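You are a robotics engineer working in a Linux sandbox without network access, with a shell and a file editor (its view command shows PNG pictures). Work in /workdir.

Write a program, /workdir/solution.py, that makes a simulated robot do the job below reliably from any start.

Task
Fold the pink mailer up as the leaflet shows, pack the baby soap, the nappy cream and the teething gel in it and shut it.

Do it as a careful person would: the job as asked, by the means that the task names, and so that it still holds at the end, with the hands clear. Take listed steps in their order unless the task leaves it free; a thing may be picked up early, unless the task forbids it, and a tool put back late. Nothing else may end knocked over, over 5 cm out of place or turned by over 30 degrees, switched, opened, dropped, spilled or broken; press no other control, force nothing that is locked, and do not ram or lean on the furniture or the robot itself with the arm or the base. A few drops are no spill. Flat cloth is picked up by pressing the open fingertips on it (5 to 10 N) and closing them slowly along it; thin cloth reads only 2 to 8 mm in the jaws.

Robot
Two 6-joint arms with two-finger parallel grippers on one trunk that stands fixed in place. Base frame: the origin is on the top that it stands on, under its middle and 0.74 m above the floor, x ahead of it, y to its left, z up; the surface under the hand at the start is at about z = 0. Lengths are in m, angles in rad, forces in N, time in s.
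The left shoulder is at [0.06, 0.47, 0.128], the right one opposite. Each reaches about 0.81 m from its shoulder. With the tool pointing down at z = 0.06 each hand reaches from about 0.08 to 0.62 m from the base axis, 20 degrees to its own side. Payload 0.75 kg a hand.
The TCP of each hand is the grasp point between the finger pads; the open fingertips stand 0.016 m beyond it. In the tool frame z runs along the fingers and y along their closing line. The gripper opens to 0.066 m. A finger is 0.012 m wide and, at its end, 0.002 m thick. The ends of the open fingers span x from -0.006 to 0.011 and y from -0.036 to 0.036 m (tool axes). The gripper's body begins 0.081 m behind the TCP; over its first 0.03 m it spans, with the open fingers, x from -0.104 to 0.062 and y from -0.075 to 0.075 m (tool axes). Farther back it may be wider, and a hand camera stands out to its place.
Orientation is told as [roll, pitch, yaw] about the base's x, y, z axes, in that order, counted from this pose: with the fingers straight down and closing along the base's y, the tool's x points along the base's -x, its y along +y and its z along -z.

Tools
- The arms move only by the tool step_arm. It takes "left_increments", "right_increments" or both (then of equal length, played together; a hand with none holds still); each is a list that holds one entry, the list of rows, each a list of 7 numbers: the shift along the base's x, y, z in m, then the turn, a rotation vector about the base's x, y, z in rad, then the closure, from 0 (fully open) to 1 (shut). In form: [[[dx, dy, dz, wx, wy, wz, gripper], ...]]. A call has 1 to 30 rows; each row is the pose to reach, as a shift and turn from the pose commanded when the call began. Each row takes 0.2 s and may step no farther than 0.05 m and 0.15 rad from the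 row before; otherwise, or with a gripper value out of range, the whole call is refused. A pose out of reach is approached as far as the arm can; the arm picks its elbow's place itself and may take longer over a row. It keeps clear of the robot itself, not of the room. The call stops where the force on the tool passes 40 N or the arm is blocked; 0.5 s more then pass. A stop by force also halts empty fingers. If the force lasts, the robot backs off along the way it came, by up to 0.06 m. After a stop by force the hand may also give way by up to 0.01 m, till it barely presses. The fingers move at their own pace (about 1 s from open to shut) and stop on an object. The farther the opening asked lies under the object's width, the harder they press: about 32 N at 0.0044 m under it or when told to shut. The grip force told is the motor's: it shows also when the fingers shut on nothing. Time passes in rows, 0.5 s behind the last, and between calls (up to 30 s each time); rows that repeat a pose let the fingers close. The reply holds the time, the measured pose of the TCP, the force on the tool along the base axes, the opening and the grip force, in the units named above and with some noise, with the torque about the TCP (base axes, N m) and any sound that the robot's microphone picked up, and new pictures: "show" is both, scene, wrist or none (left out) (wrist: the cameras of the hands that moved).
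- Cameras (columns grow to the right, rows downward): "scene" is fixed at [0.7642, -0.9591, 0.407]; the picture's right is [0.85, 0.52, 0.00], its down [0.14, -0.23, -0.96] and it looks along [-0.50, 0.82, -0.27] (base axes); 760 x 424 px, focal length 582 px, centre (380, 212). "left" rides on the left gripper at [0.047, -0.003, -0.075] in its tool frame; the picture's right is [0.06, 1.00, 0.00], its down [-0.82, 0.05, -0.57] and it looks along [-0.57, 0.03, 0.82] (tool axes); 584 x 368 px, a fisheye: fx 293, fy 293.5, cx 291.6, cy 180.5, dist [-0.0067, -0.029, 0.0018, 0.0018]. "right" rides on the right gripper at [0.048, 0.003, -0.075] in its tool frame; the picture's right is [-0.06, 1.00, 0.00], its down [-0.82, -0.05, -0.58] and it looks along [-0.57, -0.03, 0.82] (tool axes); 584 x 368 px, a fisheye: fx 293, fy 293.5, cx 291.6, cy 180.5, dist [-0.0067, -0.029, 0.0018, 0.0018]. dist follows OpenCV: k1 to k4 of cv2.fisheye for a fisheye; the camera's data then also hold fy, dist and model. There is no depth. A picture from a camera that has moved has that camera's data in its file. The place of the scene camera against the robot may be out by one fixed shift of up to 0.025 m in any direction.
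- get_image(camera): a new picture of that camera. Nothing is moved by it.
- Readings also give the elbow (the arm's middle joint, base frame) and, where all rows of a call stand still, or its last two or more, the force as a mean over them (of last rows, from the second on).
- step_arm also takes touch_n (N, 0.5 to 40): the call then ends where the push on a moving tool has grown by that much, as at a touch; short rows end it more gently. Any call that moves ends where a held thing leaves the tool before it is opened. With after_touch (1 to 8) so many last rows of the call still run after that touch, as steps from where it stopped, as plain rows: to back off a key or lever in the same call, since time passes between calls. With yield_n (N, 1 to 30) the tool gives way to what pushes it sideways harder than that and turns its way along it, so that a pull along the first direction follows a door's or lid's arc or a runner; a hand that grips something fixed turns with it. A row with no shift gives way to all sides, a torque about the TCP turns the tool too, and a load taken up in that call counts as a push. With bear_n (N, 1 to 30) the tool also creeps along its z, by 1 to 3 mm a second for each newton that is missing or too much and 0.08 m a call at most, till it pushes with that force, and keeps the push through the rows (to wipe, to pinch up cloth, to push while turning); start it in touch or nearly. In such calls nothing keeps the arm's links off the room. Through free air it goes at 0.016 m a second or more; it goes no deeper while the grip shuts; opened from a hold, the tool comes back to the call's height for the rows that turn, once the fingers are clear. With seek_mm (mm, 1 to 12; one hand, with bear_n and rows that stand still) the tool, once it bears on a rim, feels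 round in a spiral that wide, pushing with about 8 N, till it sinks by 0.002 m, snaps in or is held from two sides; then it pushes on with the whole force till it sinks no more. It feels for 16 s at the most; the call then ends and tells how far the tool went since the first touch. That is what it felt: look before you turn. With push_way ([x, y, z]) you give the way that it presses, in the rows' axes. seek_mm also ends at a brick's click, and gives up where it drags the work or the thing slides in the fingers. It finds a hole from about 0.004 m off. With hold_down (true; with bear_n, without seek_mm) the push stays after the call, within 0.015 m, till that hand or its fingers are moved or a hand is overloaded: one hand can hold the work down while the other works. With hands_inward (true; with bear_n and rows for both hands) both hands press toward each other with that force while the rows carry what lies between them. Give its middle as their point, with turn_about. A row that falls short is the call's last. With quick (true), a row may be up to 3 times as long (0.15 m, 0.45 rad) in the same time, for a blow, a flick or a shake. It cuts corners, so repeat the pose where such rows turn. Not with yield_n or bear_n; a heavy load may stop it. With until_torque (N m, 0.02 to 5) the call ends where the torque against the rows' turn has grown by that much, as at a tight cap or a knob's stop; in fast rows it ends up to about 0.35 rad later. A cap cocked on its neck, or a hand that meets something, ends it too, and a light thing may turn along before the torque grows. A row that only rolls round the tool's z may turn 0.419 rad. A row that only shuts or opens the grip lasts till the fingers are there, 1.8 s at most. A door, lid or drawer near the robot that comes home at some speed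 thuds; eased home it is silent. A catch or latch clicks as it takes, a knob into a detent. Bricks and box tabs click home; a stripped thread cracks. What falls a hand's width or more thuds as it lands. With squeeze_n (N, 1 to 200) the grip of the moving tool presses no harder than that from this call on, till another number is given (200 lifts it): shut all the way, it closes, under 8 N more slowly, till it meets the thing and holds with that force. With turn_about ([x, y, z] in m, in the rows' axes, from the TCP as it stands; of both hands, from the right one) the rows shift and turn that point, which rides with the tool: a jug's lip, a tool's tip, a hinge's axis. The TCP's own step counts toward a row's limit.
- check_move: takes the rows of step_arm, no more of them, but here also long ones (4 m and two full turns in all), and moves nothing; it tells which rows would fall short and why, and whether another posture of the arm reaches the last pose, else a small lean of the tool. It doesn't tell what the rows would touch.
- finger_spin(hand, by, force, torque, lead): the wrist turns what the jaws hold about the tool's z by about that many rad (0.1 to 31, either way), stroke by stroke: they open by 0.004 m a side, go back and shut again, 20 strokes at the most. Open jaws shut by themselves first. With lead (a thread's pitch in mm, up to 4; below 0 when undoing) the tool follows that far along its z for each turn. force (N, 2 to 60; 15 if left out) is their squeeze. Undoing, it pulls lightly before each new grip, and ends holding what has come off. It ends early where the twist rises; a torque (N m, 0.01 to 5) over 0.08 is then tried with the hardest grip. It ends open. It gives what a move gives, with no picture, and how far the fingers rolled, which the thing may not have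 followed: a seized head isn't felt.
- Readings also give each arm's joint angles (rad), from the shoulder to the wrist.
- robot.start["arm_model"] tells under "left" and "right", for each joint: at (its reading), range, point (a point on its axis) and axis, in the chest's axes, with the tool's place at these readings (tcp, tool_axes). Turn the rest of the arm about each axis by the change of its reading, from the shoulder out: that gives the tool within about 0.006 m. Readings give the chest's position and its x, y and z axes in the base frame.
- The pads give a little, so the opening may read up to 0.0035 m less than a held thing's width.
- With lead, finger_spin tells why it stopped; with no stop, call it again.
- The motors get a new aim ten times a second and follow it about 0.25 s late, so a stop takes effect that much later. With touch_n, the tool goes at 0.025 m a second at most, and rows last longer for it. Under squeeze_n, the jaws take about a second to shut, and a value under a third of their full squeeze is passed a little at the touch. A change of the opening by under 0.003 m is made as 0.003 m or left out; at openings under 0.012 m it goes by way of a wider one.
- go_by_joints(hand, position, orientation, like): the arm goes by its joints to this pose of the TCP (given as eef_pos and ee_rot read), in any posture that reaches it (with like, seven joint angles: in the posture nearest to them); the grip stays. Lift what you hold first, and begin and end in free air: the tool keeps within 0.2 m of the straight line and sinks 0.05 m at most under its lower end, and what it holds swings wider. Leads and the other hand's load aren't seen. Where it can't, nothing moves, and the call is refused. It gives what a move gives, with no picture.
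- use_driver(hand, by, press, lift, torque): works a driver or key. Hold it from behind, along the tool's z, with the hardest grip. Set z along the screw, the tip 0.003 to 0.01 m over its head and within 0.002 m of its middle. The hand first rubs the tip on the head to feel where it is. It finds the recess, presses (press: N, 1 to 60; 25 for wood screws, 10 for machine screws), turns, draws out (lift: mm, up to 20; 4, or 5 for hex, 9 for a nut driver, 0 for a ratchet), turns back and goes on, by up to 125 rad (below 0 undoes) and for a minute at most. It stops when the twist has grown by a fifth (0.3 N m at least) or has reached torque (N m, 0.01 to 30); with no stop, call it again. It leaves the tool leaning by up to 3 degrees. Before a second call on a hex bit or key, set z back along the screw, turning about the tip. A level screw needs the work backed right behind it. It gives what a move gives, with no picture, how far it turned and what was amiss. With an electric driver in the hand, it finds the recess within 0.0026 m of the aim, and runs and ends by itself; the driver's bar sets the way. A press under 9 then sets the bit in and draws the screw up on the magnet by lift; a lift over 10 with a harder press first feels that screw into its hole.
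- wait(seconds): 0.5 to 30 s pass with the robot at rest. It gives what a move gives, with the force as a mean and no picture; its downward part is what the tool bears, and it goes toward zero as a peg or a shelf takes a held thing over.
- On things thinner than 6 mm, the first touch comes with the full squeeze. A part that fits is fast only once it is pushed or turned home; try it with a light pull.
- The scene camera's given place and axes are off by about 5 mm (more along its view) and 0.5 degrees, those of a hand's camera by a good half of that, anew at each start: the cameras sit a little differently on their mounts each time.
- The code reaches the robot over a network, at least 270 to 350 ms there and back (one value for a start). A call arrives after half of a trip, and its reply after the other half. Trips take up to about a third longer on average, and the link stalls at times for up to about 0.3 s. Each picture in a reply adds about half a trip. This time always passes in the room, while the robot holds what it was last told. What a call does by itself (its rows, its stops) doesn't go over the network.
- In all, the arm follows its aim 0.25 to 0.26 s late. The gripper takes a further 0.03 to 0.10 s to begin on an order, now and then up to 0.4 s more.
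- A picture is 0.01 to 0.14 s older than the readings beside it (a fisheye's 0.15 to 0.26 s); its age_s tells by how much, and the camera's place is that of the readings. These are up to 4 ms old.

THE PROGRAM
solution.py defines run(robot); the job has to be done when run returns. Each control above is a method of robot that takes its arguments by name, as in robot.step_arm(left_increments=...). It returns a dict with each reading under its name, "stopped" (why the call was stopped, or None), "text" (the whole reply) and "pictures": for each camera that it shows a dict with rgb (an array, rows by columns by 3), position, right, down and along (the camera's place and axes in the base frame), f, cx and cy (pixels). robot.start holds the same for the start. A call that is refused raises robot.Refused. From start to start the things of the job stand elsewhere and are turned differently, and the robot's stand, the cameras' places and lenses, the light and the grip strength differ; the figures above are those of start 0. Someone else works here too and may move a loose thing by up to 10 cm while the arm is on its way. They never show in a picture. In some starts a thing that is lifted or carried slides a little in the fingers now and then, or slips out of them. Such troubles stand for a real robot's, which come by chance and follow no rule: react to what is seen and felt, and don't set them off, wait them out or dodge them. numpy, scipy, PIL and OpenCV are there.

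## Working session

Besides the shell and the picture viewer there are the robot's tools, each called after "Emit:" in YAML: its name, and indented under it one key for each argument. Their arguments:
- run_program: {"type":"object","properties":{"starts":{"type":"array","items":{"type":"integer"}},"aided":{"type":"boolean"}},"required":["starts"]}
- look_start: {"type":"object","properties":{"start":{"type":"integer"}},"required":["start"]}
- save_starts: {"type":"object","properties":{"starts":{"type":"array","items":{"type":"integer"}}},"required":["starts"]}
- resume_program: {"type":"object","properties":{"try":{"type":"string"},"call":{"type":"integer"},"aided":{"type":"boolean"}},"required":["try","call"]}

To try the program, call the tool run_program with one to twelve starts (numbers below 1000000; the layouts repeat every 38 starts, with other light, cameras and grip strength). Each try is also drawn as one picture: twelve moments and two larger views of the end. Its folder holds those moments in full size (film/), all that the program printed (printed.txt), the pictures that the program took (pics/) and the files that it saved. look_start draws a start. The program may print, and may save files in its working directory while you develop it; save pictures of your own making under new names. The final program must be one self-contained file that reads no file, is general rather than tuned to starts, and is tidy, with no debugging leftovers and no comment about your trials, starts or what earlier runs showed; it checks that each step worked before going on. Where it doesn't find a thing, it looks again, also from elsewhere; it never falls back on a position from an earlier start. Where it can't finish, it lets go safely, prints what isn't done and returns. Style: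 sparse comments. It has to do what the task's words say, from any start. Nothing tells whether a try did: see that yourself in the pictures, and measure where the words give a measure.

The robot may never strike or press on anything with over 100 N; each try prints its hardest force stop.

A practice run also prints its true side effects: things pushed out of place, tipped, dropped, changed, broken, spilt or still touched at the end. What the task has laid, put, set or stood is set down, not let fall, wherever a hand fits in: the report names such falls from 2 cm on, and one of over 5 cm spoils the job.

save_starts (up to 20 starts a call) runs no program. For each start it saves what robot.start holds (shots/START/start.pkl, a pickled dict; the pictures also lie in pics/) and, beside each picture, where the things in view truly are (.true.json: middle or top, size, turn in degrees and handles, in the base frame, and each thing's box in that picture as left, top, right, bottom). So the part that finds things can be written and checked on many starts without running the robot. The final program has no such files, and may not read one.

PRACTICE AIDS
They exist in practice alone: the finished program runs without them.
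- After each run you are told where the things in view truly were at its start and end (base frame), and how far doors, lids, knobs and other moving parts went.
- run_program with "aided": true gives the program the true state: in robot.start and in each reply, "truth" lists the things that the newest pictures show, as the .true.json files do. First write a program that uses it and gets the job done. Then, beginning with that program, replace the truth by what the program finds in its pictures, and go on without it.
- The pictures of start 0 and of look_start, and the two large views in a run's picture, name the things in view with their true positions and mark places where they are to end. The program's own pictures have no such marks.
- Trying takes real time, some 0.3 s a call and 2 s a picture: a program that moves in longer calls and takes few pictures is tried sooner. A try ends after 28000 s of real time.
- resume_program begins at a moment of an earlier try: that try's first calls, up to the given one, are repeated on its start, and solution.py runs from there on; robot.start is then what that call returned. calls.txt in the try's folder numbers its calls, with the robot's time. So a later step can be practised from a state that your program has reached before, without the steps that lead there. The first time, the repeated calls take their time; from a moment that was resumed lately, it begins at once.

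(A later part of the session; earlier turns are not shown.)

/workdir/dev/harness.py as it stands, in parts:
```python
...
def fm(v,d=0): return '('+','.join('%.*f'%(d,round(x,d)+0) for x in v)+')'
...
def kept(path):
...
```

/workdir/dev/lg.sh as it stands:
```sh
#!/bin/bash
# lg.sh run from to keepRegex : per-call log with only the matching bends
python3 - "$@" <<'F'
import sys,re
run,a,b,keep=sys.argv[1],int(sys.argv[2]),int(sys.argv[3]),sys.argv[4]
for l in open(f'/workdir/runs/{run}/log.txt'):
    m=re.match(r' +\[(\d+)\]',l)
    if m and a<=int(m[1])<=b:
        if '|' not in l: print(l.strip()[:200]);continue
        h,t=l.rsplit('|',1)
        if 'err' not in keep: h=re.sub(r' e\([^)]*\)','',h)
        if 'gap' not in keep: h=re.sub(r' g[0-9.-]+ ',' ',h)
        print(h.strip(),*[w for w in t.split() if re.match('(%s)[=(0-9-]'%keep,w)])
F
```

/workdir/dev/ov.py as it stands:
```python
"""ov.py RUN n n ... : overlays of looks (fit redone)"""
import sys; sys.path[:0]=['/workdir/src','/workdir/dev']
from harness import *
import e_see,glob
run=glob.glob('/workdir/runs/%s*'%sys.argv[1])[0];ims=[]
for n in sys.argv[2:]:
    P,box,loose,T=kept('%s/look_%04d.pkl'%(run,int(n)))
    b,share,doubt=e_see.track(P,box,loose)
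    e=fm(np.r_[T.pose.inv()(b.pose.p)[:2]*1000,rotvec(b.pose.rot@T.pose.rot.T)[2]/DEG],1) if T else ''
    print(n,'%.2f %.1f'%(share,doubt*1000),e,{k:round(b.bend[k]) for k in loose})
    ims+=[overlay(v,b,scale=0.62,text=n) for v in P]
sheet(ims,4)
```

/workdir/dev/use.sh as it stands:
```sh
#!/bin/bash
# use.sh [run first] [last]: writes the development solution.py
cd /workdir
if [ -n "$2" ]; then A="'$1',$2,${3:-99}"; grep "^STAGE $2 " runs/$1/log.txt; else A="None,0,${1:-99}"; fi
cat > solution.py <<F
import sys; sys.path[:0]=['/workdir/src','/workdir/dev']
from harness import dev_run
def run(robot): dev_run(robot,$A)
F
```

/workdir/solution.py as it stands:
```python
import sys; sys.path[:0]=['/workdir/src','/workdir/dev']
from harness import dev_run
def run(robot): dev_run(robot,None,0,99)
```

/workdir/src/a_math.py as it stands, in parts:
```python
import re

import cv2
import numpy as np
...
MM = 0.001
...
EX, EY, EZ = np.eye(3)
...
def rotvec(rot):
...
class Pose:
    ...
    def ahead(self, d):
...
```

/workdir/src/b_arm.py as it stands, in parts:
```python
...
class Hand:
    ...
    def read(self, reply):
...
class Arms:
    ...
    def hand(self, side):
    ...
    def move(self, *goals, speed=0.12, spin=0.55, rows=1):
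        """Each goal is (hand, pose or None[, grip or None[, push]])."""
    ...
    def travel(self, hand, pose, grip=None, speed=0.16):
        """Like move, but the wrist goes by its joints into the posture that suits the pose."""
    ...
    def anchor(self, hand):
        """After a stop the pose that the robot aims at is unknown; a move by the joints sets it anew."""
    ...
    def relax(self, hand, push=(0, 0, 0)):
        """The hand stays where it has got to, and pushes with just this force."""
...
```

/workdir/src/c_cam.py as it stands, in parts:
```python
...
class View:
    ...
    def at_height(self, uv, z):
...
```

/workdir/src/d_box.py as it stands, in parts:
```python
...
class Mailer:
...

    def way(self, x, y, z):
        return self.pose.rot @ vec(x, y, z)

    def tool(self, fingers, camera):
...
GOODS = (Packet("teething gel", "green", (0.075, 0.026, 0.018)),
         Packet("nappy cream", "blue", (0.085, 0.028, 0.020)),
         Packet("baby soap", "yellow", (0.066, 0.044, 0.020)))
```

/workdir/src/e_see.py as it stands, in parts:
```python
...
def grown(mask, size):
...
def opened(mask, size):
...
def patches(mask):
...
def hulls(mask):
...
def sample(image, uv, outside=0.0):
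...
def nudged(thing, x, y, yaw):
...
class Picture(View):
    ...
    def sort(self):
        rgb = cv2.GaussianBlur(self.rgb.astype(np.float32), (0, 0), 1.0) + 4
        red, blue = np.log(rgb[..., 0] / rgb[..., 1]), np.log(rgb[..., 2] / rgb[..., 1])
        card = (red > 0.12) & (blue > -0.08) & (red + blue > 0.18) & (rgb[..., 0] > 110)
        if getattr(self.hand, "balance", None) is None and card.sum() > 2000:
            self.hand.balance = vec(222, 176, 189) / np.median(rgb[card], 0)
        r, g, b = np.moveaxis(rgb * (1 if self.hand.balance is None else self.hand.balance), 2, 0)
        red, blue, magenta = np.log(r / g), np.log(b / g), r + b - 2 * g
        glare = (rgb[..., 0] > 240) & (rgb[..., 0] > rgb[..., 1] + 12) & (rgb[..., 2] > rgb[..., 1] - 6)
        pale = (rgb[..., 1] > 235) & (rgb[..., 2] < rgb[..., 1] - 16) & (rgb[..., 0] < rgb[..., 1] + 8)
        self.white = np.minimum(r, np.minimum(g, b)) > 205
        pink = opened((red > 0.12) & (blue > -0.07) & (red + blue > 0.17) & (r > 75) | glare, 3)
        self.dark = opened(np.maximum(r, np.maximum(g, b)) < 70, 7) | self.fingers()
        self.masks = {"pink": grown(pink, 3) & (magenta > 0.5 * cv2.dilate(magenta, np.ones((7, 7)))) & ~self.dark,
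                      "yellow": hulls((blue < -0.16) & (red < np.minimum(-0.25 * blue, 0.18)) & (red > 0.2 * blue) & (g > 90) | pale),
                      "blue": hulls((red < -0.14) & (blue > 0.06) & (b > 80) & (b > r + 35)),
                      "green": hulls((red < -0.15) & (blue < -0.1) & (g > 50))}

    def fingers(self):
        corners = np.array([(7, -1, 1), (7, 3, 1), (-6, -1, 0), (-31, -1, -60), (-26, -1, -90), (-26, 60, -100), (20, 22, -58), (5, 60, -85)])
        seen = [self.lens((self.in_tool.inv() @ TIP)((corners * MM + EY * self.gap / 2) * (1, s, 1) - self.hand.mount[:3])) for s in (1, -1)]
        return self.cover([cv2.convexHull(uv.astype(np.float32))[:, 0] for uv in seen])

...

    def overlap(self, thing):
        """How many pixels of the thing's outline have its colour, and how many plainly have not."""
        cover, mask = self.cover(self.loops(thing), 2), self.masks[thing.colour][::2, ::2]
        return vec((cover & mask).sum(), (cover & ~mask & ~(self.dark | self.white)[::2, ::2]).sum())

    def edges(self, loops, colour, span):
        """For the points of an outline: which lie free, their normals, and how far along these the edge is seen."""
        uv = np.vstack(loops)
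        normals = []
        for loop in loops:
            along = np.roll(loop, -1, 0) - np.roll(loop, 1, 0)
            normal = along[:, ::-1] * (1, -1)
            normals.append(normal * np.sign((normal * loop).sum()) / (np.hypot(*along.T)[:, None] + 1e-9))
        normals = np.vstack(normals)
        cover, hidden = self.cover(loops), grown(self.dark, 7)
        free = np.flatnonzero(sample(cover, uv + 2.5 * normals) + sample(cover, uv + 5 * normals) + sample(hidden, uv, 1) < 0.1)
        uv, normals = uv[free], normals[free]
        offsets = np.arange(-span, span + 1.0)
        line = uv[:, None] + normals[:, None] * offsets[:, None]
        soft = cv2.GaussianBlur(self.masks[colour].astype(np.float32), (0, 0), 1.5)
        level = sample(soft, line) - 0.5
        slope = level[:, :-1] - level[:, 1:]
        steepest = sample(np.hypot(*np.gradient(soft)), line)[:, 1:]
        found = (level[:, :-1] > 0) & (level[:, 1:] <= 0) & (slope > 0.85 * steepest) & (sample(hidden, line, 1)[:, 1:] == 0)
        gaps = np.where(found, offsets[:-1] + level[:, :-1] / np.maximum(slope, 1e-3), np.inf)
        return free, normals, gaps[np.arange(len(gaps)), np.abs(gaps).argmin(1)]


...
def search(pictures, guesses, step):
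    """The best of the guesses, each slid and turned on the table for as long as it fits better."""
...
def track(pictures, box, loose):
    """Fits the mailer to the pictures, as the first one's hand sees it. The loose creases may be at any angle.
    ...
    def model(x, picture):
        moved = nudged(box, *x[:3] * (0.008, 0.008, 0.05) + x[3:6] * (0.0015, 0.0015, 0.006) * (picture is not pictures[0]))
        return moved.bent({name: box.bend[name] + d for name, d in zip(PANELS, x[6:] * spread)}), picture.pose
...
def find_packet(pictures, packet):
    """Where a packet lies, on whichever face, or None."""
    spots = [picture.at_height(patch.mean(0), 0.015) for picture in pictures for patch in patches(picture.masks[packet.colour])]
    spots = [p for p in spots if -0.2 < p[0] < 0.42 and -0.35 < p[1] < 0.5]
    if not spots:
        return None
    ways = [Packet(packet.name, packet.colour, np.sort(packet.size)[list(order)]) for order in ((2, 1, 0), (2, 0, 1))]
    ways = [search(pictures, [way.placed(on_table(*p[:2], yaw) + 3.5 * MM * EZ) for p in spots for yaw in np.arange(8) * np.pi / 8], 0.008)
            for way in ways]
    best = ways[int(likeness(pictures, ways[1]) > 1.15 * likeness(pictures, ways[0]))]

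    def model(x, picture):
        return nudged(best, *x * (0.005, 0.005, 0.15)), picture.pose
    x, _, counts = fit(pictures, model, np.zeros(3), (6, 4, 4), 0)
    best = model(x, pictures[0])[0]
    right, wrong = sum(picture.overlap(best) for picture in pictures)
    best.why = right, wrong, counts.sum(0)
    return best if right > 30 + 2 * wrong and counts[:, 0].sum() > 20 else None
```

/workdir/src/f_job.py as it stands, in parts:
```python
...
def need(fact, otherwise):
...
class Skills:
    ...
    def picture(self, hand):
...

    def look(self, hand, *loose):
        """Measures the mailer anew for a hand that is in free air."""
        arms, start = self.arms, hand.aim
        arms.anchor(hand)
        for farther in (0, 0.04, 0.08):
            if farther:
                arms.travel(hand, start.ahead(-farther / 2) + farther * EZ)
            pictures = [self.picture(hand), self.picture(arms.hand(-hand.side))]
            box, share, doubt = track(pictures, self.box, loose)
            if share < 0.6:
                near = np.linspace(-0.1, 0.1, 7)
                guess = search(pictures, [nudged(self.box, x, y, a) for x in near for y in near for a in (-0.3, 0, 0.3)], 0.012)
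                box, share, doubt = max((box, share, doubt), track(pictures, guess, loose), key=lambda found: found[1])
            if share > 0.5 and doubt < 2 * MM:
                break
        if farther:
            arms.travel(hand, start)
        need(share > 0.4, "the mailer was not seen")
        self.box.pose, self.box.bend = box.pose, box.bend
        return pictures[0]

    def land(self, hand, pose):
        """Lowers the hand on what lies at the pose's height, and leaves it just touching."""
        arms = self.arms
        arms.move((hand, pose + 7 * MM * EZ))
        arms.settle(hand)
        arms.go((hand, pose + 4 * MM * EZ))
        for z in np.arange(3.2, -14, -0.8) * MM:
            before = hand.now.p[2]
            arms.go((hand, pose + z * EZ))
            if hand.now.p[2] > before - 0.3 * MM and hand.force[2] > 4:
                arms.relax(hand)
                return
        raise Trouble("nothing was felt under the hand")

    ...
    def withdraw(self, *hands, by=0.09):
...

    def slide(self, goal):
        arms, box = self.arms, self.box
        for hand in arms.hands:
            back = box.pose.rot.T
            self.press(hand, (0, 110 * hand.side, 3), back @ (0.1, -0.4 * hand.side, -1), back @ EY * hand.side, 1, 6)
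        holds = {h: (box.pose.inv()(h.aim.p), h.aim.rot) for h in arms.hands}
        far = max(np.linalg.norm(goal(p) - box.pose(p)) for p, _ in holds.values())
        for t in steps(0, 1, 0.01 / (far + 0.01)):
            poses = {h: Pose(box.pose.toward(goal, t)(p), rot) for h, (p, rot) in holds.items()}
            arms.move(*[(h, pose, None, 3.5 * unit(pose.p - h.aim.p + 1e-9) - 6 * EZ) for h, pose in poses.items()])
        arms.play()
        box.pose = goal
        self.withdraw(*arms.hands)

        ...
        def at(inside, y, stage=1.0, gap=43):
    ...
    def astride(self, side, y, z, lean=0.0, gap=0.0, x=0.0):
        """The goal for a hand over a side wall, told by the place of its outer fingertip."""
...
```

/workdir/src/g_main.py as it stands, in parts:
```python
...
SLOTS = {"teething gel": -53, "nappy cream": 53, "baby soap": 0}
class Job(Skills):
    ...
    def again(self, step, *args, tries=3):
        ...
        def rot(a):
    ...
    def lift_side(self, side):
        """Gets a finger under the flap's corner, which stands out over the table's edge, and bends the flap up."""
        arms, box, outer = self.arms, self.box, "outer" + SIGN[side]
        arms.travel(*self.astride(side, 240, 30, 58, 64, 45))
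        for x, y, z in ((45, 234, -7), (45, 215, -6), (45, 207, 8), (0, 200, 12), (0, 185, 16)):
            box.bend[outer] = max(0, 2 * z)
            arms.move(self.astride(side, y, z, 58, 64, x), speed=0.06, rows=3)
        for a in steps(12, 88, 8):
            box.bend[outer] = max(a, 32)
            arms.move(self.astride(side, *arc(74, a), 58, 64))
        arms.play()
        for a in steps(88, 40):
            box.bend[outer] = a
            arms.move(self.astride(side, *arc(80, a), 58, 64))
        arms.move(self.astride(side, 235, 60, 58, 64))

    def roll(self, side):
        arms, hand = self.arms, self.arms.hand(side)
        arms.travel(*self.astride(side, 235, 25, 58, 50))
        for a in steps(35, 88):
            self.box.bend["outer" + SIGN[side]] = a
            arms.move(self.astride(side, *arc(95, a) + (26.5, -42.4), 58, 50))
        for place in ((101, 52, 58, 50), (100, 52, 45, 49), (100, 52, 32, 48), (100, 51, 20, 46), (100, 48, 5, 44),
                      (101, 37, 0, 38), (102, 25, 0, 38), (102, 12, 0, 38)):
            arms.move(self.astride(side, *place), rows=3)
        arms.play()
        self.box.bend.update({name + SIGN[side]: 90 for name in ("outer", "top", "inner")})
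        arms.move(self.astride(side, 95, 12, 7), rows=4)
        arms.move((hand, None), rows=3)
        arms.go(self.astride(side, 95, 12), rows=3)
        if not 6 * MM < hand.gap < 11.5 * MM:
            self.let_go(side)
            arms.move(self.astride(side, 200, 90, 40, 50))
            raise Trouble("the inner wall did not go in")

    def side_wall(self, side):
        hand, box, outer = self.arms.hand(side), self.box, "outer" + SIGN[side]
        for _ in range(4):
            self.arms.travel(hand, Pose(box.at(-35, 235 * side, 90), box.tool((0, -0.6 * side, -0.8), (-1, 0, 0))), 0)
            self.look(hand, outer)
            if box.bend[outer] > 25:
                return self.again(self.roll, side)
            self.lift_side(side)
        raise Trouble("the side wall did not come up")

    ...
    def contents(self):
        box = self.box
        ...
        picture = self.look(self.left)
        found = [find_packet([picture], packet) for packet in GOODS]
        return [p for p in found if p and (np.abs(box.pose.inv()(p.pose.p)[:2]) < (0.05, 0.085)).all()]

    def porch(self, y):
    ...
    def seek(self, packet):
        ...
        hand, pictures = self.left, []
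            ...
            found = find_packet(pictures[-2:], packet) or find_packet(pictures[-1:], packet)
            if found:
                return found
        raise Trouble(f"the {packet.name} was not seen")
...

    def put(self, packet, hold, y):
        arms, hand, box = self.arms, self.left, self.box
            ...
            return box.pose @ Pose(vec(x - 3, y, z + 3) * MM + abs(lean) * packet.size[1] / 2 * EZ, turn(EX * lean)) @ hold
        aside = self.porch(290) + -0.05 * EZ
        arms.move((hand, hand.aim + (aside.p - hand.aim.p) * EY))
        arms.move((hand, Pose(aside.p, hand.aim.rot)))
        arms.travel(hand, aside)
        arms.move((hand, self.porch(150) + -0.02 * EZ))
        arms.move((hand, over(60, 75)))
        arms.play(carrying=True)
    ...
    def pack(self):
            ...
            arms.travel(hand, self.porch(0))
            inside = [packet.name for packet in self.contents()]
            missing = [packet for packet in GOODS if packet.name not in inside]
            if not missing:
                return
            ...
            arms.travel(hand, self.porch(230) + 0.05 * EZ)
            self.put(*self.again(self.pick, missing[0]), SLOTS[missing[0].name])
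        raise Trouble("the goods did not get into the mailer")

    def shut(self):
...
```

View /tmp/a.png

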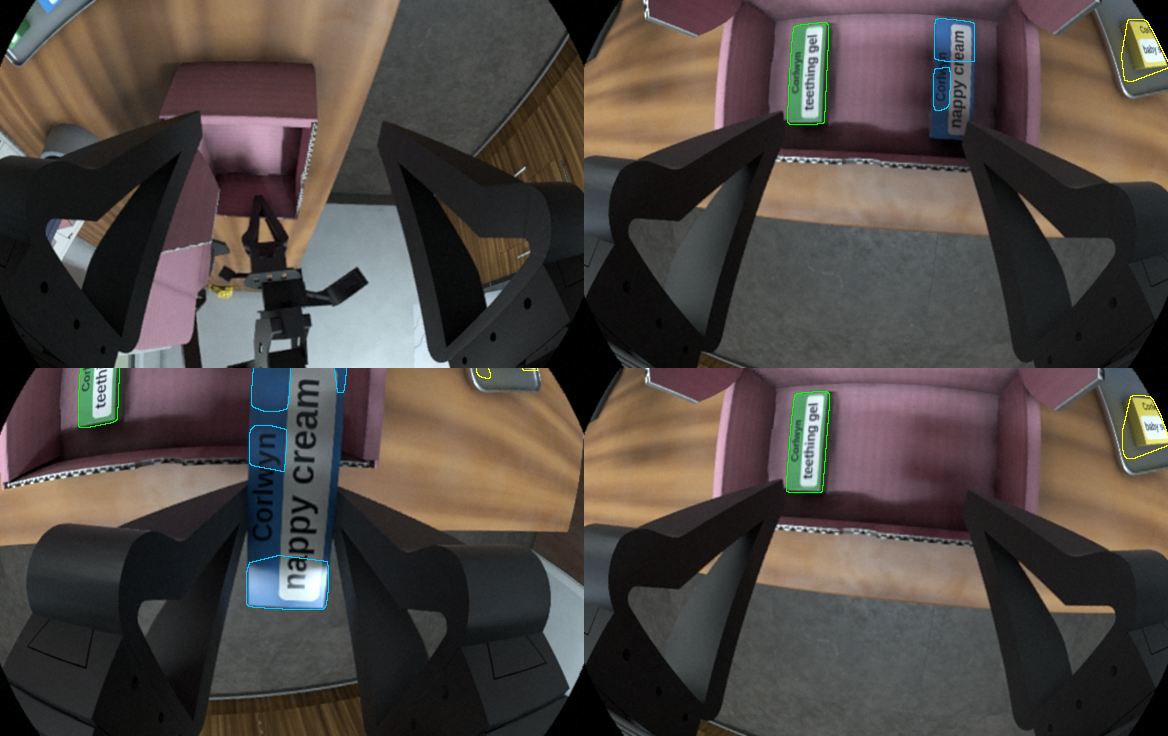

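```bash
cd /workdir && cat > dev/ev.py <<'F'
"""ev.py RUN... : redo all saved looks, compare with truth"""
import sys; sys.path[:0]=['/workdir/src','/workdir/dev']
import os;os.environ['OMP_NUM_THREADS']=os.environ['OPENBLAS_NUM_THREADS']='1'
from harness import *
import e_see,glob,multiprocessing as mp
def one(f):
    P,box,loose,T=kept(f)
    b,share,doubt=e_see.track(P,box,loose)
    e=np.r_[T.pose.inv()(b.pose.p)[:2]*1000,rotvec(b.pose.rot@T.pose.rot.T)[2]/DEG]
    return np.r_[int(f[-8:-4]),share,doubt*1000,e,max([0]+[abs(b.bend[k]-T.bend[k]) for k in loose])]
if __name__=='__main__':
  for r in sys.argv[1:]:
    fs=sorted(glob.glob('/workdir/runs/%s*/look_*.pkl'%r))
    with mp.Pool(2) as p: A=np.array(p.map(one,fs))
    m=np.median(A[:,3:6],0);E=A[:,3:6]-m
    print(r,'n',len(A),'share %.2f'%A[:,1].mean(),'med',fm(m,1),'rms',fm(np.sqrt((E**2).mean(0)),2),' '.join('[%d %.2f %.1f %s %d]'%(*a[:3],fm(e,1),a[6]) for a,e in zip(A,E) if a[1]<0.65 or a[2]>1.2 or abs(e*(1,1,2)).max()>2.5 or a[6]>8))
F
python3 dev/ev.py 051 052
python3 - <<'F'
p='src/e_see.py';s=open(p).read()
a=s.index('        pink = opened(');b=s.index('    def fingers(')
s=s[:a]+'''        shaded = (red > 0.33) & (blue > -0.15) & (r > g + 16)
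        pink = opened((red > 0.12) & (blue > -0.07) & (red + blue > 0.17) & (r > 75) | shaded | glare, 3)
        yellow = (blue < -0.16) & (red < np.minimum(-0.25 * blue, 0.18)) & (g > 90) | (blue < -0.6) & (red < -0.38 * blue) & (g > 35)
        self.dark = opened((most < 70) & (most < least + 18), 7) | self.fingers()
        self.masks = {"pink": grown(pink, 3) & (magenta > 0.5 * cv2.dilate(magenta, np.ones((7, 7)))) & ~self.dark,
                      "yellow": hulls(yellow & (red > 0.2 * blue) | pale),
                      "blue": hulls((red < -0.14) & ((blue > 0.06) & (b > 80) & (b > r + 35) | (blue > 0.3) & (b > r + 22))),
                      "green": hulls((red < -0.15) & (blue < -0.1) & (g > r + 12))}

'''+s[b:]
s=s.replace('''        self.white = np.minimum(r, np.minimum(g, b)) > 205
''','''        least, most = np.min((r, g, b), 0), np.max((r, g, b), 0)
        self.white = least > 205
''')
s=s.replace('''        free = np.flatnonzero(sample(cover, uv + 2.5 * normals) + sample(cover, uv + 5 * normals) + sample(hidden, uv, 1) < 0.1)
''','''        blocked = sample(cover, uv + 2.5 * normals) + sample(cover, uv + 5 * normals) + sample(hidden, uv, 1)
        free = np.flatnonzero((blocked < 0.1) & (sample(cover, uv - 5 * normals) > 0.9))
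''')
s=s.replace('(picture is not pictures[0])','(picture.hand is not pictures[0].hand)')
open(p,'w').write(s)
F
python3 dev/ev.py 051 052
```

```text
051 n 18 share 0.84 med (-1.9,-1.3,-0.2) rms (1.03,0.84,0.20) [135 0.84 2.0 (2.0,-2.4,-0.5) 0] [138 0.84 1.3 (2.8,-0.7,-0.2) 0] [155 0.85 0.8 (0.1,-0.1,0.1) 11]
052 n 31 share 0.75 med (-1.3,-0.9,-0.2) rms (2.46,2.64,1.55) [125 0.85 1.7 (2.0,-1.7,-0.3) 0] [142 0.84 0.8 (-0.2,-0.7,0.1) 11] [313 0.62 1.6 (-10.6,10.7,7.8) 0] [327 0.49 0.9 (4.5,2.7,1.7) 0] [330 0.38 1.1 (1.1,1.7,0.1) 3] [333 0.62 1.0 (-1.4,1.6,-0.9) 4] [338 0.75 1.1 (-2.8,-0.5,-2.6) 26] [366 0.67 1.2 (-1.6,-6.1,0.3) 0] [373 0.73 2.3 (0.6,-2.1,-0.2) 0] [376 0.66 1.2 (2.3,-5.8,0.5) 0] [441 0.72 0.8 (0.2,1.0,0.3) 45] [491 0.68 0.9 (2.7,0.6,-0.1) 0]
051 n 18 share 0.85 med (-1.9,-1.4,-0.2) rms (1.02,0.70,0.16) [135 0.82 1.7 (2.2,-1.7,-0.2) 1] [138 0.84 1.2 (2.8,-0.5,-0.2) 1] [155 0.83 0.8 (0.1,-0.1,0.1) 12]
052 n 31 share 0.82 med (-1.4,-0.7,-0.3) rms (2.50,2.12,1.38) [142 0.83 0.8 (-0.2,-0.8,0.1) 11] [313 0.64 1.3 (-11.1,11.1,7.1) 0] [327 0.59 0.9 (4.0,2.5,1.6) 0] [330 0.64 0.9 (-0.2,1.4,-0.4) 4] [338 0.87 1.0 (-2.9,-0.6,-2.1) 26] [441 0.74 0.7 (0.6,0.6,0.2) 46] [491 0.74 0.9 (3.0,0.1,0.0) 0]
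```

```bash
cd /workdir && python3 - <<'F'
p='src/f_job.py';s=open(p).read()
a=s.index('    def look(');b=s.index('    def land(')
s=s[:a]+'''    def look(self, hand, *loose):
        """Measures the mailer anew for a hand that is in free air, from farther off too while in doubt."""
        arms, start = self.arms, hand.aim
        arms.anchor(hand)
        pictures = [self.picture(hand), self.picture(arms.hand(-hand.side))]
        for farther in (0, 0.04, 0.08):
            if farther:
                arms.travel(hand, start.ahead(-farther / 2) + farther * EZ)
                pictures.append(self.picture(hand))
            box, share, doubt = track(pictures, self.box, loose)
            if share < 0.6:
                near = np.linspace(-0.1, 0.1, 7)
                guess = search(pictures, [nudged(self.box, x, y, a) for x in near for y in near for a in (-0.3, 0, 0.3)], 0.012)
                box, share, doubt = max((box, share, doubt), track(pictures, guess, loose), key=lambda found: found[1])
            if share > 0.68 and doubt < 1.5 * MM:
                break
        if farther:
            arms.travel(hand, start)
        need(share > 0.45, "the mailer was not seen")
        self.box.pose, self.box.bend = box.pose, box.bend
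        return pictures[0]

'''+s[b:]
open(p,'w').write(s)
p='src/e_see.py';s=open(p).read()
s=s.replace('''    def overlap(self, thing):''','''    def spots(self, packet):
        """The places on the table where a packet's colour is seen."""
        places = [self.at_height(patch.mean(0), 0.018) for patch in patches(self.masks[packet.colour])]
        return [p for p in places if -0.2 < p[0] < 0.42 and -0.35 < p[1] < 0.5]

    def overlap(self, thing):''')
s=s.replace('''    spots = [picture.at_height(patch.mean(0), 0.015) for picture in pictures for patch in patches(picture.masks[packet.colour])]
    spots = [p for p in spots if -0.2 < p[0] < 0.42 and -0.35 < p[1] < 0.5]
''','''    spots = [p for picture in pictures for p in picture.spots(packet)]
''')
open(p,'w').write(s)
p='src/d_box.py';s=open(p).read()
s=s.replace('''    def way(self, x, y, z):''','''    def holds(self, point):
        return (np.abs(self.pose.inv()(point)[:2]) < (0.06, 0.1)).all()

    def way(self, x, y, z):''')
open(p,'w').write(s)
p='src/g_main.py';s=open(p).read()
s=s.replace('''Pose(box.at(-35, 235 * side, 90), box.tool((0, -0.6 * side, -0.8), (-1, 0, 0))), 0)''','''Pose(box.at(25, 175 * side, 150), box.tool((-0.15, -0.3 * side, -1), (0, side, 0))), 0)''')
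s=s.replace('''        found = [find_packet([picture], packet) for packet in GOODS]
        return [p for p in found if p and (np.abs(box.pose.inv()(p.pose.p)[:2]) < (0.05, 0.085)).all()]
''','''        return [packet for packet in GOODS if any(map(box.holds, picture.spots(packet)))]
''')
s=s.replace('''            inside = [packet.name for packet in self.contents()]
            missing = [packet for packet in GOODS if packet.name not in inside]
''','''            inside = self.contents()
            missing = [packet for packet in GOODS if packet not in inside]
''')
s=s.replace('''            if found:
''','''            if found and not self.box.holds(found.pose.p):
''')
s=s.replace('''        arms.travel(*self.astride(side, 235, 25, 58, 50))
''','''        arms.travel(*self.astride(side, 235, 90, 58, 50))
        arms.move(self.astride(side, 235, 25, 58, 50))
''')
s=s.replace('''        arms.move(self.astride(side, 235, 60, 58, 64))
''','''        arms.move(self.astride(side, 235, 60, 58, 64))
        arms.move(self.astride(side, 235, 95, 58, 64))
''')
open(p,'w').write(s)
F
python3 dev/dry.py 7 9 | cut -c1-520; python3 dev/ov.py 052 313 >/dev/null; ls /tmp/dry/look* | tail -12 | head -0; ln -sfn /tmp/dry runs/999_dry; ls -t /tmp/dry/look* | head -8
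```

```text
STAGE 7 lock the right wall call 191 clicks 0
LOOK[200] side_wall r 0.86 1.1 (301,-93)
LOOK[206] side_wall r 0.85 1.0 (301,-93)
    roll:189 r finger/inner-=0; roll:192 r finger/inner-=0; roll:192 r rail/inner-=0; roll:192 hands=11; roll:192 r motor/inner-=0; roll:195 hands=18; roll:195 r finger/top-=0; roll:197 r finger/top-=0; right_wall:221 r finger/top-=0; right_wall:224 r finger/top-=0
STAGE 8 lock the left wall call 212 clicks 0
    shift:221 r finger/top-=0; shift:223 r finger/top-=0
LOOK[218] side_wall l 0.88 1.0 (301,-80)
LOOK[223] side_wall l 0.90 0.9 (301,-80)
    roll:189 l finger/inner+=0; roll:192 l finger/inner+=0; roll:192 l rail/inner+=0; roll:192 l motor/inner+=0; roll:192 l fish/inner+=4; roll:195 l finger/top+=0; roll:197 l finger/top+=0
STAGE 9 fold the wings call 233 clicks 0
LOOK[237] fold_flap l 0.91 0.8 (302,-79)
    flap:189 l finger/wing+=0; flap:190 l finger/wing+=0; flap:192 l finger/wing+=0; shift:221 r finger/top-=0; shift:223 r finger/top-=0
LOOK[244] steady l 0.90 0.8 (250,25) y0.
    let_go:204 r finger/top-=0
LOOK[259] fold_flap r 0.92 0.7 (250,25) 
    flap:189 r finger/wing-=0; flap:190 r finger/wing-=0; flap:192 r finger/wing-=0
STAGE 10 fold the tuck flap call 263 clicks 0

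/tmp/dry/look_0259.pkl
/tmp/dry/look_0244.pkl
/tmp/dry/look_0237.pkl
/tmp/dry/look_0223.pkl
/tmp/dry/look_0218.pkl
/tmp/dry/look_0206.pkl
/tmp/dry/look_0200.pkl
/tmp/dry/look_0340.pkl
```

```bash
cd /workdir && python3 - <<'F'
p='src/f_job.py';s=open(p).read()
s=s.replace('''    def slide(self, goal):''','''    def set_free(self, hand):
        """After a mishap: sets down what the hand carries, loosens its grip and draws it back."""
        arms = self.arms
        arms.rows = []
        arms.relax(hand)
        if hand.grip > 0.9 and 0.015 < hand.gap < 0.06:
            while hand.force[2] < 6 and hand.aim.p[2] > 0:
                arms.go((hand, hand.aim + -3 * MM * EZ))
        arms.go((hand, None, max(0, 0.85 - hand.gap / GAP)), rows=4)
        self.withdraw(hand, by=0.09 if hand.now.p[2] < 0.1 else 0.03)

    def slide(self, goal):''')
open(p,'w').write(s)
p='src/g_main.py';s=open(p).read()
s=s.replace('''        aside = self.porch(290) + -0.05 * EZ
        arms.move((hand, hand.aim + (aside.p - hand.aim.p) * EY))
        arms.move((hand, Pose(aside.p, hand.aim.rot)))
        arms.travel(hand, aside)
        arms.move((hand, self.porch(150) + -0.02 * EZ))
''','''        self.come_round()
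''')
s=s.replace('''    def put(self, packet, hold, y):''','''    def come_round(self):
        """Brings the left hand round the open lid to the mailer's front."""
        arms, hand, aside = self.arms, self.left, self.porch(290) + -0.05 * EZ
        arms.move((hand, hand.aim + (aside.p - hand.aim.p) * EY))
        arms.move((hand, Pose(aside.p, hand.aim.rot)))
        arms.travel(hand, aside)
        arms.move((hand, self.porch(150) + -0.02 * EZ))

    def put(self, packet, hold, y):''')
s=s.replace('''            self.put(*self.again(self.pick, missing[0]), SLOTS[missing[0].name])
''','''            try:
                self.put(*self.again(self.pick, missing[0], tries=2), SLOTS[missing[0].name])
            except Trouble:
                self.set_free(hand)
                if hand.now.p[1] > self.porch(150).p[1]:
                    self.come_round()
''')
s+='''

def run(robot):
    job = Job(robot)
    stages = list(job.stages())
    try:
        while stages:
            stages[0][1]()
            del stages[0]
        print("The mailer is folded, packed and shut.")
    except (Trouble, robot.Refused) as trouble:
        print(f"Stopped because {trouble}. Not done:", ", ".join(name for name, _ in stages))
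        for hand in job.arms.hands:
            with suppress(Trouble, robot.Refused):
                job.set_free(hand)
'''
open(p,'w').write(s)
p='src/a_math.py';s=open(p).read()
s=s.replace('import re\n','import re\nfrom contextlib import suppress\n')
open(p,'w').write(s)
F
cat > dev/build.py <<'F'
import glob,re
out=['"""Folds the pink mailer as its leaflet shows, packs the three baby goods in it and shuts it."""']
for f in sorted(glob.glob('/workdir/src/*.py')):
    s=open(f).read()
    if '#--\n' in s: s='\n'+s.split('#--\n',1)[1]
    out.append(s)
s='\n'.join(out)
s=re.sub(r'.*best\.why.*\n','',s)
s=re.sub(r'.*self\.clicks.*\n','',s) if s.count('.clicks')==2 else s
open('/workdir/solution.py','w').write(s)
compile(s,'solution.py','exec');print(len(s.splitlines()),'lines')
F
bash dev/use.sh
```

```text
(no output)
```

Emit:
run_program:
  starts: [13,2,7]
  aided: true

```text
start 13: the program ran to its end; ended at 1102 s after 592 calls; force stops 0; side effects: none; picture: runs/053_start13/film.png
truly, at the start (base frame, m): pink mailer middle [0.226, -0.036, 0.002], turned 87.0 degrees; baby soap middle [0.179, 0.29, 0.014], turned 109.0 degrees; pink mailer inside top [0.222, -0.036, 0.003], turned 87.0 degrees; nappy cream middle [0.101, 0.263, 0.014], turned 109.0 degrees; teething gel middle [0.025, 0.238, 0.013], turned 109.0 degrees; pink mailer front wall middle [0.312, -0.04, 0.002], turned to 0.0 degrees (shut 90.0, open 0.0); pink mailer right front ear middle [0.318, 0.079, 0.002], turned to -0.0 degrees (shut 90.0, open 0.0); pink mailer right outer wall middle [0.233, 0.093, 0.002], turned to -0.0 degrees (shut 90.0, open 0.0); pink mailer right wall top middle [0.235, 0.127, 0.002], turned to 0.0 degrees (shut 90.0, open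 0.0); pink mailer back wall middle [0.139, -0.031, 0.002], turned to -0.0 degrees (shut 90.0, open 0.0); pink mailer right inner wall middle [0.236, 0.16, 0.002], turned to 0.0 degrees (shut 90.0, open 0.0); pink mailer left front ear middle [0.305, -0.16, 0.002], turned to -0.0 degrees (shut 90.0, open 0.0); pink mailer right back ear middle [0.147, 0.089, 0.002], turned to 0.0 degrees (shut 90.0, open 0.0); pink mailer left outer wall middle [0.219, -0.165, 0.002], turned to -0.0 degrees (shut 90.0, open 0.0); pink mailer left wall top middle [0.217, -0.198, 0.002], turned to 0.0 degrees (shut 90.0, open 0.0); pink mailer left back ear middle [0.134, -0.151, 0.002], turned to 0.0 degrees (shut 90.0, open 0.0)
truly, at the end (base frame, m): pink mailer middle [0.223, 0.021, 0.002], turned 87.0 degrees; pink mailer inside top [0.219, 0.021, 0.003], turned 87.0 degrees; pink mailer right wall top middle [0.228, 0.116, 0.063], turned to 81.8 degrees (shut 90.0, open 0.0); pink mailer right front ear middle [0.26, 0.114, 0.031], turned to 89.5 degrees (shut 90.0, open 0.0); pink mailer right outer wall middle [0.228, 0.119, 0.032], turned to 89.6 degrees (shut 90.0, open 0.0); pink mailer right lid wing middle [0.227, 0.107, 0.039], turned to 90.7 degrees (shut 90.0, open 0.0); pink mailer right inner wall middle [0.228, 0.112, 0.034], turned to 97.5 degrees (shut 90.0, open 0.0); pink mailer left wall top middle [0.219, -0.074, 0.063], turned to 81.4 degrees (shut 90.0, open 0.0); pink mailer left outer wall middle [0.219, -0.078, 0.032], turned to 89.6 degrees (shut 90.0, open 0.0); gift tray middle [0.101, 0.263, 0.006], turned 109.0 degrees; pink mailer left inner wall middle [0.219, -0.07, 0.034], turned to 97.8 degrees (shut 90.0, open 0.0); pink mailer left lid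 wing middle [0.219, -0.065, 0.039], turned to 93.5 degrees (shut 90.0, open 0.0); pink mailer lid middle [0.223, 0.021, 0.062], turned to 90.0 degrees (shut 90.0, open 0.0); pink mailer tuck flap middle [0.277, 0.018, 0.033], turned to 89.6 degrees (shut 90.0, open 0.0); pink mailer front wall middle [0.28, 0.018, 0.032], turned to 89.2 degrees (shut 90.0, open 0.0); pink mailer back wall middle [0.168, 0.024, 0.032], turned to 91.1 degrees (shut 90.0, open 0.0)
truly, parts that move: pink mailer front wall turns from 90 (shut) to 0 (open) degrees: 0 at the start, 0 to 150.1 on the way, 89.2 at the end; pink mailer right front ear turns from 90 (shut) to 0 (open) degrees: -0 at the start, -14.1 to 172 on the way, 89.5 at the end; pink mailer right outer wall turns from 90 (shut) to 0 (open) degrees: -0 at the start, -1.5 to 90.4 on the way, 89.6 at the end; pink mailer right wall top turns from 90 (shut) to 0 (open) degrees: 0 at the start, -0.4 to 98.4 on the way, 81.8 at the end; pink mailer back wall turns from 90 (shut) to 0 (open) degrees: -0 at the start, -0 to 150.9 on the way, 91.1 at the end; pink mailer right inner wall turns from 90 (shut) to 0 (open) degrees: 0 at the start, 0 to 100.3 on the way, 97.5 at the end; pink mailer left front ear turns from 90 (shut) to 0 (open) degrees: -0 at the start, -34.8 to 172 on the way, 89.5 at the end; pink mailer right back ear turns from 90 (shut) to 0 (open) degrees: 0 at the start, -38.7 to 172 on the way, 89.5 at the end

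start 2: the program ran to its end; ended at 1211 s after 665 calls; force stops 0; side effects: gift box right side is still touched; gift box right roll is still touched; picture: runs/053_start2/film.png
truly, at the start (base frame, m): pink mailer middle [0.207, -0.085, 0.002], turned 78.0 degrees; baby soap middle [0.199, 0.261, 0.014], turned 85.0 degrees; pink mailer inside top [0.203, -0.085, 0.003], turned 78.0 degrees; nappy cream middle [0.117, 0.268, 0.014], turned 85.0 degrees; teething gel middle [0.038, 0.276, 0.013], turned 85.0 degrees; gift tray middle [0.117, 0.268, 0.006], turned 85.0 degrees; pink mailer left front ear middle [0.266, -0.221, 0.002], turned to -0.0 degrees (shut 90.0, open 0.0); pink mailer left inner wall middle [0.166, -0.277, 0.002], turned to 0.0 degrees (shut 90.0, open 0.0); pink mailer left wall top middle [0.173, -0.245, 0.002], turned to 0.0 degrees (shut 90.0, open 0.0); pink mailer right inner wall middle [0.248, 0.106, 0.002], turned to 0.0 degrees (shut 90.0, open 0.0); pink mailer left outer wall middle [0.18, -0.212, 0.002], turned to -0.0 degrees (shut 90.0, open 0.0); pink mailer right wall top middle [0.241, 0.074, 0.002], turned to 0.0 degrees (shut 90.0, open 0.0); pink mailer front wall middle [0.292, -0.104, 0.002], turned to 0.0 degrees (shut 90.0, open 0.0); pink mailer right outer wall middle [0.234, 0.041, 0.002], turned to -0.0 degrees (shut 90.0, open 0.0)
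truly, at the end (base frame, m): pink mailer middle [0.241, 0.021, 0.002], turned 85.0 degrees; nappy cream middle [0.242, 0.073, 0.013], turned 175.0 degrees; pink mailer right wall top middle [0.248, 0.116, 0.063], turned to 81.0 degrees (shut 90.0, open 0.0); pink mailer right lid wing middle [0.25, 0.104, 0.078], turned to 100.7 degrees (shut 90.0, open 0.0); pink mailer right outer wall middle [0.249, 0.12, 0.032], turned to 89.6 degrees (shut 90.0, open 0.0); pink mailer right inner wall middle [0.248, 0.113, 0.034], turned to 98.2 degrees (shut 90.0, open 0.0); pink mailer lid middle [0.23, 0.022, 0.095], turned to 52.7 degrees (shut 90.0, open 0.0); pink mailer tuck flap middle [0.298, 0.017, 0.116], turned to 60.5 degrees (shut 90.0, open 0.0); pink mailer front wall middle [0.297, 0.017, 0.032], turned to 90.6 degrees (shut 90.0, open 0.0); pink mailer left lid wing middle [0.237, -0.065, 0.077], turned to 92.4 degrees (shut 90.0, open 0.0); pink mailer left wall top middle [0.233, -0.073, 0.063], turned to 84.3 degrees (shut 90.0, open 0.0); pink mailer back wall middle [0.185, 0.026, 0.032], turned to 90.9 degrees (shut 90.0, open 0.0); pink mailer left outer wall middle [0.233, -0.077, 0.032], turned to 89.6 degrees (shut 90.0, open 0.0); gift tray middle [0.118, 0.268, 0.006], turned 85.0 degrees; mailer leaflet middle [-0.224, -0.07, 0.133], turned 77.0 degrees
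truly, parts that move: pink mailer left front ear turns from 90 (shut) to 0 (open) degrees: -0 at the start, -27.8 to 172 on the way, 89.5 at the end; pink mailer left inner wall turns from 90 (shut) to 0 (open) degrees: 0 at the start, 0 to 101.3 on the way, 95.1 at the end; pink mailer left wall top turns from 90 (shut) to 0 (open) degrees: 0 at the start, -0.3 to 98.3 on the way, 84.3 at the end; pink mailer right inner wall turns from 90 (shut) to 0 (open) degrees: 0 at the start, 0 to 102.1 on the way, 98.2 at the end; pink mailer left outer wall turns from 90 (shut) to 0 (open) degrees: -0 at the start, -0.3 to 90.5 on the way, 89.6 at the end; pink mailer right wall top turns from 90 (shut) to 0 (open) degrees: 0 at the start, -0.3 to 98.4 on the way, 81 at the end; pink mailer front wall turns from 90 (shut) to 0 (open) degrees: 0 at the start, 0 to 148 on the way, 90.6 at the end; pink mailer right outer wall turns from 90 (shut) to 0 (open) degrees: -0 at the start, -2.1 to 90.4 on the way, 89.6 at the end

start 7: the program ran to its end; ended at 334 s after 231 calls; force stops 0; side effects: gift box lid is still touched; picture: runs/053_start7/film.png
truly, at the start (base frame, m): pink mailer middle [0.184, -0.09, 0.002], turned 111.0 degrees; baby soap middle [0.203, 0.294, 0.014], turned 115.0 degrees; pink mailer inside top [0.18, -0.091, 0.003], turned 111.0 degrees; nappy cream middle [0.128, 0.26, 0.014], turned 115.0 degrees; teething gel middle [0.056, 0.227, 0.013], turned 115.0 degrees; pink mailer left inner wall middle [0.253, -0.273, 0.002], turned to 0.0 degrees (shut 90.0, open 0.0); pink mailer left wall top middle [0.242, -0.242, 0.002], turned to 0.0 degrees (shut 90.0, open 0.0); gift tray middle [0.128, 0.26, 0.006],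 turned 115.0 degrees; pink mailer left outer wall middle [0.23, -0.21, 0.002], turned to -0.0 degrees (shut 90.0, open 0.0); pink mailer left front ear middle [0.307, -0.171, 0.002], turned to -0.0 degrees (shut 90.0, open 0.0); pink mailer left back ear middle [0.146, -0.232, 0.002], turned to 0.0 degrees (shut 90.0, open 0.0); pink mailer right front ear middle [0.221, 0.053, 0.002], turned to -0.0 degrees (shut 90.0, open 0.0); pink mailer right inner wall middle [0.114, 0.094, 0.002], turned to 0.0 degrees (shut 90.0, open 0.0); pink mailer left lid wing middle [0.061, -0.253, 0.002], turned to 0.0 degrees (shut 90.0, open 0.0)
truly, at the end (base frame, m): pink mailer middle [0.287, -0.111, 0.002], turned 96.0 degrees; baby soap middle [0.203, 0.294, 0.014], turned 115.0 degrees; pink mailer inside top [0.283, -0.112, 0.003], turned 96.0 degrees; nappy cream middle [0.128, 0.26, 0.014], turned 115.0 degrees; teething gel middle [0.056, 0.227, 0.013], turned 115.0 degrees; pink mailer lid middle [0.116, -0.13, 0.002], turned to 0.0 degrees (shut 90.0, open 0.0); pink mailer left lid wing middle [0.127, -0.238, 0.002], turned to 0.2 degrees (shut 90.0, open 0.0); pink mailer back wall middle [0.201, -0.121, 0.002], turned to 0.0 degrees (shut 90.0, open 0.0); pink mailer right lid wing middle [0.104, -0.021, 0.002], turned to 0.3 degrees (shut 90.0, open 0.0); pink mailer left back ear middle [0.215, -0.24, 0.002], turned to 0.1 degrees (shut 90.0, open 0.0); pink mailer right back ear middle [0.19, -0.001, 0.002], turned to 0.1 degrees (shut 90.0, open 0.0); pink mailer tuck flap middle [0.035, -0.138, 0.002], turned to 0.1 degrees (shut 90.0, open 0.0); pink mailer right outer wall middle [0.274, 0.017, 0.002], turned to 0.0 degrees (shut 90.0, open 0.0); pink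 mailer left outer wall middle [0.301, -0.24, 0.002], turned to -0.0 degrees (shut 90.0, open 0.0); pink mailer left wall top middle [0.305, -0.273, 0.002], turned to 0.3 degrees (shut 90.0, open 0.0); pink mailer left inner wall middle [0.308, -0.306, 0.002], turned to 0.0 degrees (shut 90.0, open 0.0)
truly, parts that move: pink mailer left inner wall turns from 90 (shut) to 0 (open) degrees: 0 at the start, 0 to 0.1 on the way, 0 at the end; pink mailer left wall top turns from 90 (shut) to 0 (open) degrees: 0 at the start, 0 to 0.5 on the way, 0.3 at the end; pink mailer left outer wall turns from 90 (shut) to 0 (open) degrees: -0 at the start, -0.3 to 0.1 on the way, -0 at the end; pink mailer left front ear turns from 90 (shut) to 0 (open) degrees: -0 at the start, -48.1 to 0.1 on the way, -21.1 at the end; pink mailer left back ear turns from 90 (shut) to 0 (open) degrees: 0 at the start, 0 to 0.1 on the way, 0.1 at the end; pink mailer right front ear turns from 90 (shut) to 0 (open) degrees: -0 at the start, -0 to -0 on the way, 0 at the end; pink mailer right inner wall turns from 90 (shut) to 0 (open) degrees: 0 at the start, 0 to 0 on the way, -0 at the end; pink mailer left lid wing turns from 90 (shut) to 0 (open) degrees: 0 at the start, 0 to 0.2 on the way, 0.2 at the end
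```

```bash
cd /workdir && grep -v '^ \[' runs/053_start7/log.txt | cut -c1-130 | head -24; python3 dev/ev.py 053_start13 053_start2; for r in 13 2; do n=$(grep '^STAGE 12' runs/053_start$r/log.txt | sed 's/.*call \([0-9]*\).*/\1/'); bash dev/lg.sh 053_start$r $n $((n+45)) 'box|lid|tuck|y|w-|w\+|gap' | grep -v 'land:\|press:' | cut -c1-120 | head -16; done
```

```text
STAGE 0 find the mailer call 0 clicks 0
CAL (3.8,1.3,0.0) (96,94,75,95,97,81,98,97,70,95,98,76,98,98) (1,-1,0) (-1,1,-1)
STAGE 1 lay the mailer ready call 38 clicks 0
LOOK[75] lay_ready r 0.88 0.8 (282,-90) y18.1  err(-0.5,1.1,0.3) 
LOOK[114] lay_ready r 0.89 0.7 (300,-91) y14.9  err(-1.1,1.5,0.5) 
LOOK[147] lay_ready r 0.89 0.7 (301,-92) y12.2  err(-1.1,1.5,0.5) 
STAGE 2 raise the front wall call 147 clicks 0
LOOK[165] raise_front r 0.85 1.5 (303,-92) y12.1 F=-0 err(1.7,0.7,0.4) 
LOOK[179] raise_front r 0.86 0.8 (291,-109) y6.7 F=68 fe+=-1 fe-=-1 err(-0.4,0.5,0.5) 
TROUBLE need:18 the front wall does not stand
LOOK[182] raise_front r 0.88 1.9 (292,-110) y6.6 F=67 err(0.8,-0.7,0.4) 
LOOK[184] raise_front r 0.90 1.4 (292,-109) y6.5 F=67 err(1.3,0.5,0.6) 
LOOK[200] raise_front r 0.89 0.8 (290,-110) y6.8 F=91 fe+=-21 fe-=-21 err(-0.9,0.3,0.6) 
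STAGE 3 lift a wing of the lid call 200 clicks 0
LOOK[203] lift_wing r 0.89 0.8 (290,-111) y6.7 w-=1 err(-1.5,-0.6,0.7) t-=0/5
   [204] right hand out of reach, approached as far as the arm can: row 7 (row 7: the arm would meet the robot's body; short by 0.
   [205] right hand out of reach, approached as far as the arm can: row 1 (row 1: the arm would meet the robot's body; short by 0.
TROUBLE land:67 nothing was felt under the hand
FAILED lift a wing of the lid 
053_start13 n 37 share 0.80 med (-1.0,-0.8,-0.2) rms (5.52,3.00,3.35) [134 0.85 1.2 (1.7,-0.8,-0.1) 1] [153 0.84 0.8 (-0.8,0.0,0.0) 15] [378 0.77 0.9 (0.4,0.8,-0.2) 23] [384 0.77 0.9 (0.0,1.5,-0.2) 23] [450 0.77 0.8 (0.2,0.0,0.3) 44] [537 0.63 0.8 (-1.4,-0.2,0.3) 0] [539 0.61 0.7 (-1.5,0.0,0.3) 0] [541 0.17 1.1 (-32.8,-18.0,20.3) 0]
053_start2 n 43 share 0.81 med (-0.5,0.5,0.5) rms (7.80,1.63,2.09) [164 0.81 1.7 (1.2,2.8,-0.1) 0] [166 0.89 1.1 (1.8,2.7,0.0) 0] [184 0.85 0.8 (0.7,0.6,-0.2) 10] [472 0.77 0.8 (-1.0,-0.4,0.2) 43] [575 0.62 0.8 (0.0,-1.4,-0.2) 0] [577 0.62 0.7 (-2.8,-1.3,-0.4) 0] [579 0.21 2.0 (-50.8,8.3,-13.6) 0]
[556] look:36 l@(66,184,131) F(2,-2,0) g65.9 box(232,20,2) y1.1 w+=91 w-=94
[576] look:36 r@(-24,-165,150) F(2,2,-1) g64.4 box(232,20,2) y1.2 w+=91 w-=94
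[580] close_lid:391 r@(31,-40,112) F(1,0,3) g38.5 box(224,21,2) y-3.0 lid=50 tuck=104 w+=91 w-=94
[581] close_lid:393 r@(42,-39,86) F(1,-4,3) g38.9 box(223,21,2) y-2.9 lid=66 tuck=105 w+=91 w-=94
[584] look:36 r@(-1,-165,149) F(-1,-2,-1) g64.1 box(223,21,2) y-2.9 lid=90 tuck=90 w+=91
[587] withdraw:81 l@(16,152,140) F(-1,0,-2) g0.0 box(223,21,2) y-2.7 lid=89 w+=91 w-=94
[589] park:46 l@(67,283,221) F(-1,1,-2) g65.9 box(223,21,2) y-2.8 lid=90 tuck=90 w-=94
[591] park:46 r@(94,-316,218) F(-1,-1,-2) g64.1 box(223,21,2) y-2.7 lid=89 w+=91
[598] look:36 l@(43,183,130) F(2,-2,0) g65.5 box(247,21,2) y-1.1 lid=-5 w+=101 w-=93
[621] look:36 r@(-20,-165,150) F(1,1,0) g65.0 box(247,21,2) y-1.4 w+=101 w-=93
[625] close_lid:391 r@(25,-38,114) F(1,-2,3) g39.2 box(240,22,2) y-5.1 lid=48 tuck=108 w+=101 w-=92
[626] close_lid:391 r@(26,-38,114) F(1,0,3) g39.2 box(240,22,2) y-5.1 lid=48 tuck=108 w+=101 w-=92
[627] close_lid:391 r@(28,-38,112) F(1,0,3) g39.2 box(240,22,2) y-5.1 lid=50 tuck=107 w+=101 w-=92
[628] close_lid:391 r@(27,-38,114) F(0,-1,0) g39.2 box(240,22,2) y-5.1 lid=49 tuck=106 w+=101 w-=92
[629] close_lid:393 r@(38,-35,96) F(-2,-7,10) g40.6 box(240,22,2) y-5.0 lid=60 tuck=105 w+=101 w-=92
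[632] look:36 r@(-1,-166,150) F(-2,-2,-1) g63.8 box(241,22,2) y-4.9 lid=47 tuck=58 w+=101 w-=92
[635] look:36 r@(-16,-165,151) F(1,2,0) g63.8 box(241,22,2) y-4.9 lid=47 tuck=58 w+=101 w-=92
[638] close_lid:391 r@(22,-38,109) F(-3,-3,1) g39.2 box(240,22,2) y-5.1 lid=72 tuck=58 w+=101 w-=92
[639] close_lid:391 r@(23,-38,109) F(-2,-2,0) g39.2 box(240,22,2) y-5.1 lid=72 tuck=58 w+=101 w-=92
[640] close_lid:391 r@(25,-39,109) F(0,1,0) g39.2 box(240,22,2) y-5.1 lid=72 tuck=58 w+=101 w-=92
[641] close_lid:393 r@(35,-40,89) F(-3,-4,4) g38.6 box(240,22,2) y-5.1 lid=86 tuck=55 w+=101 w-=92
```

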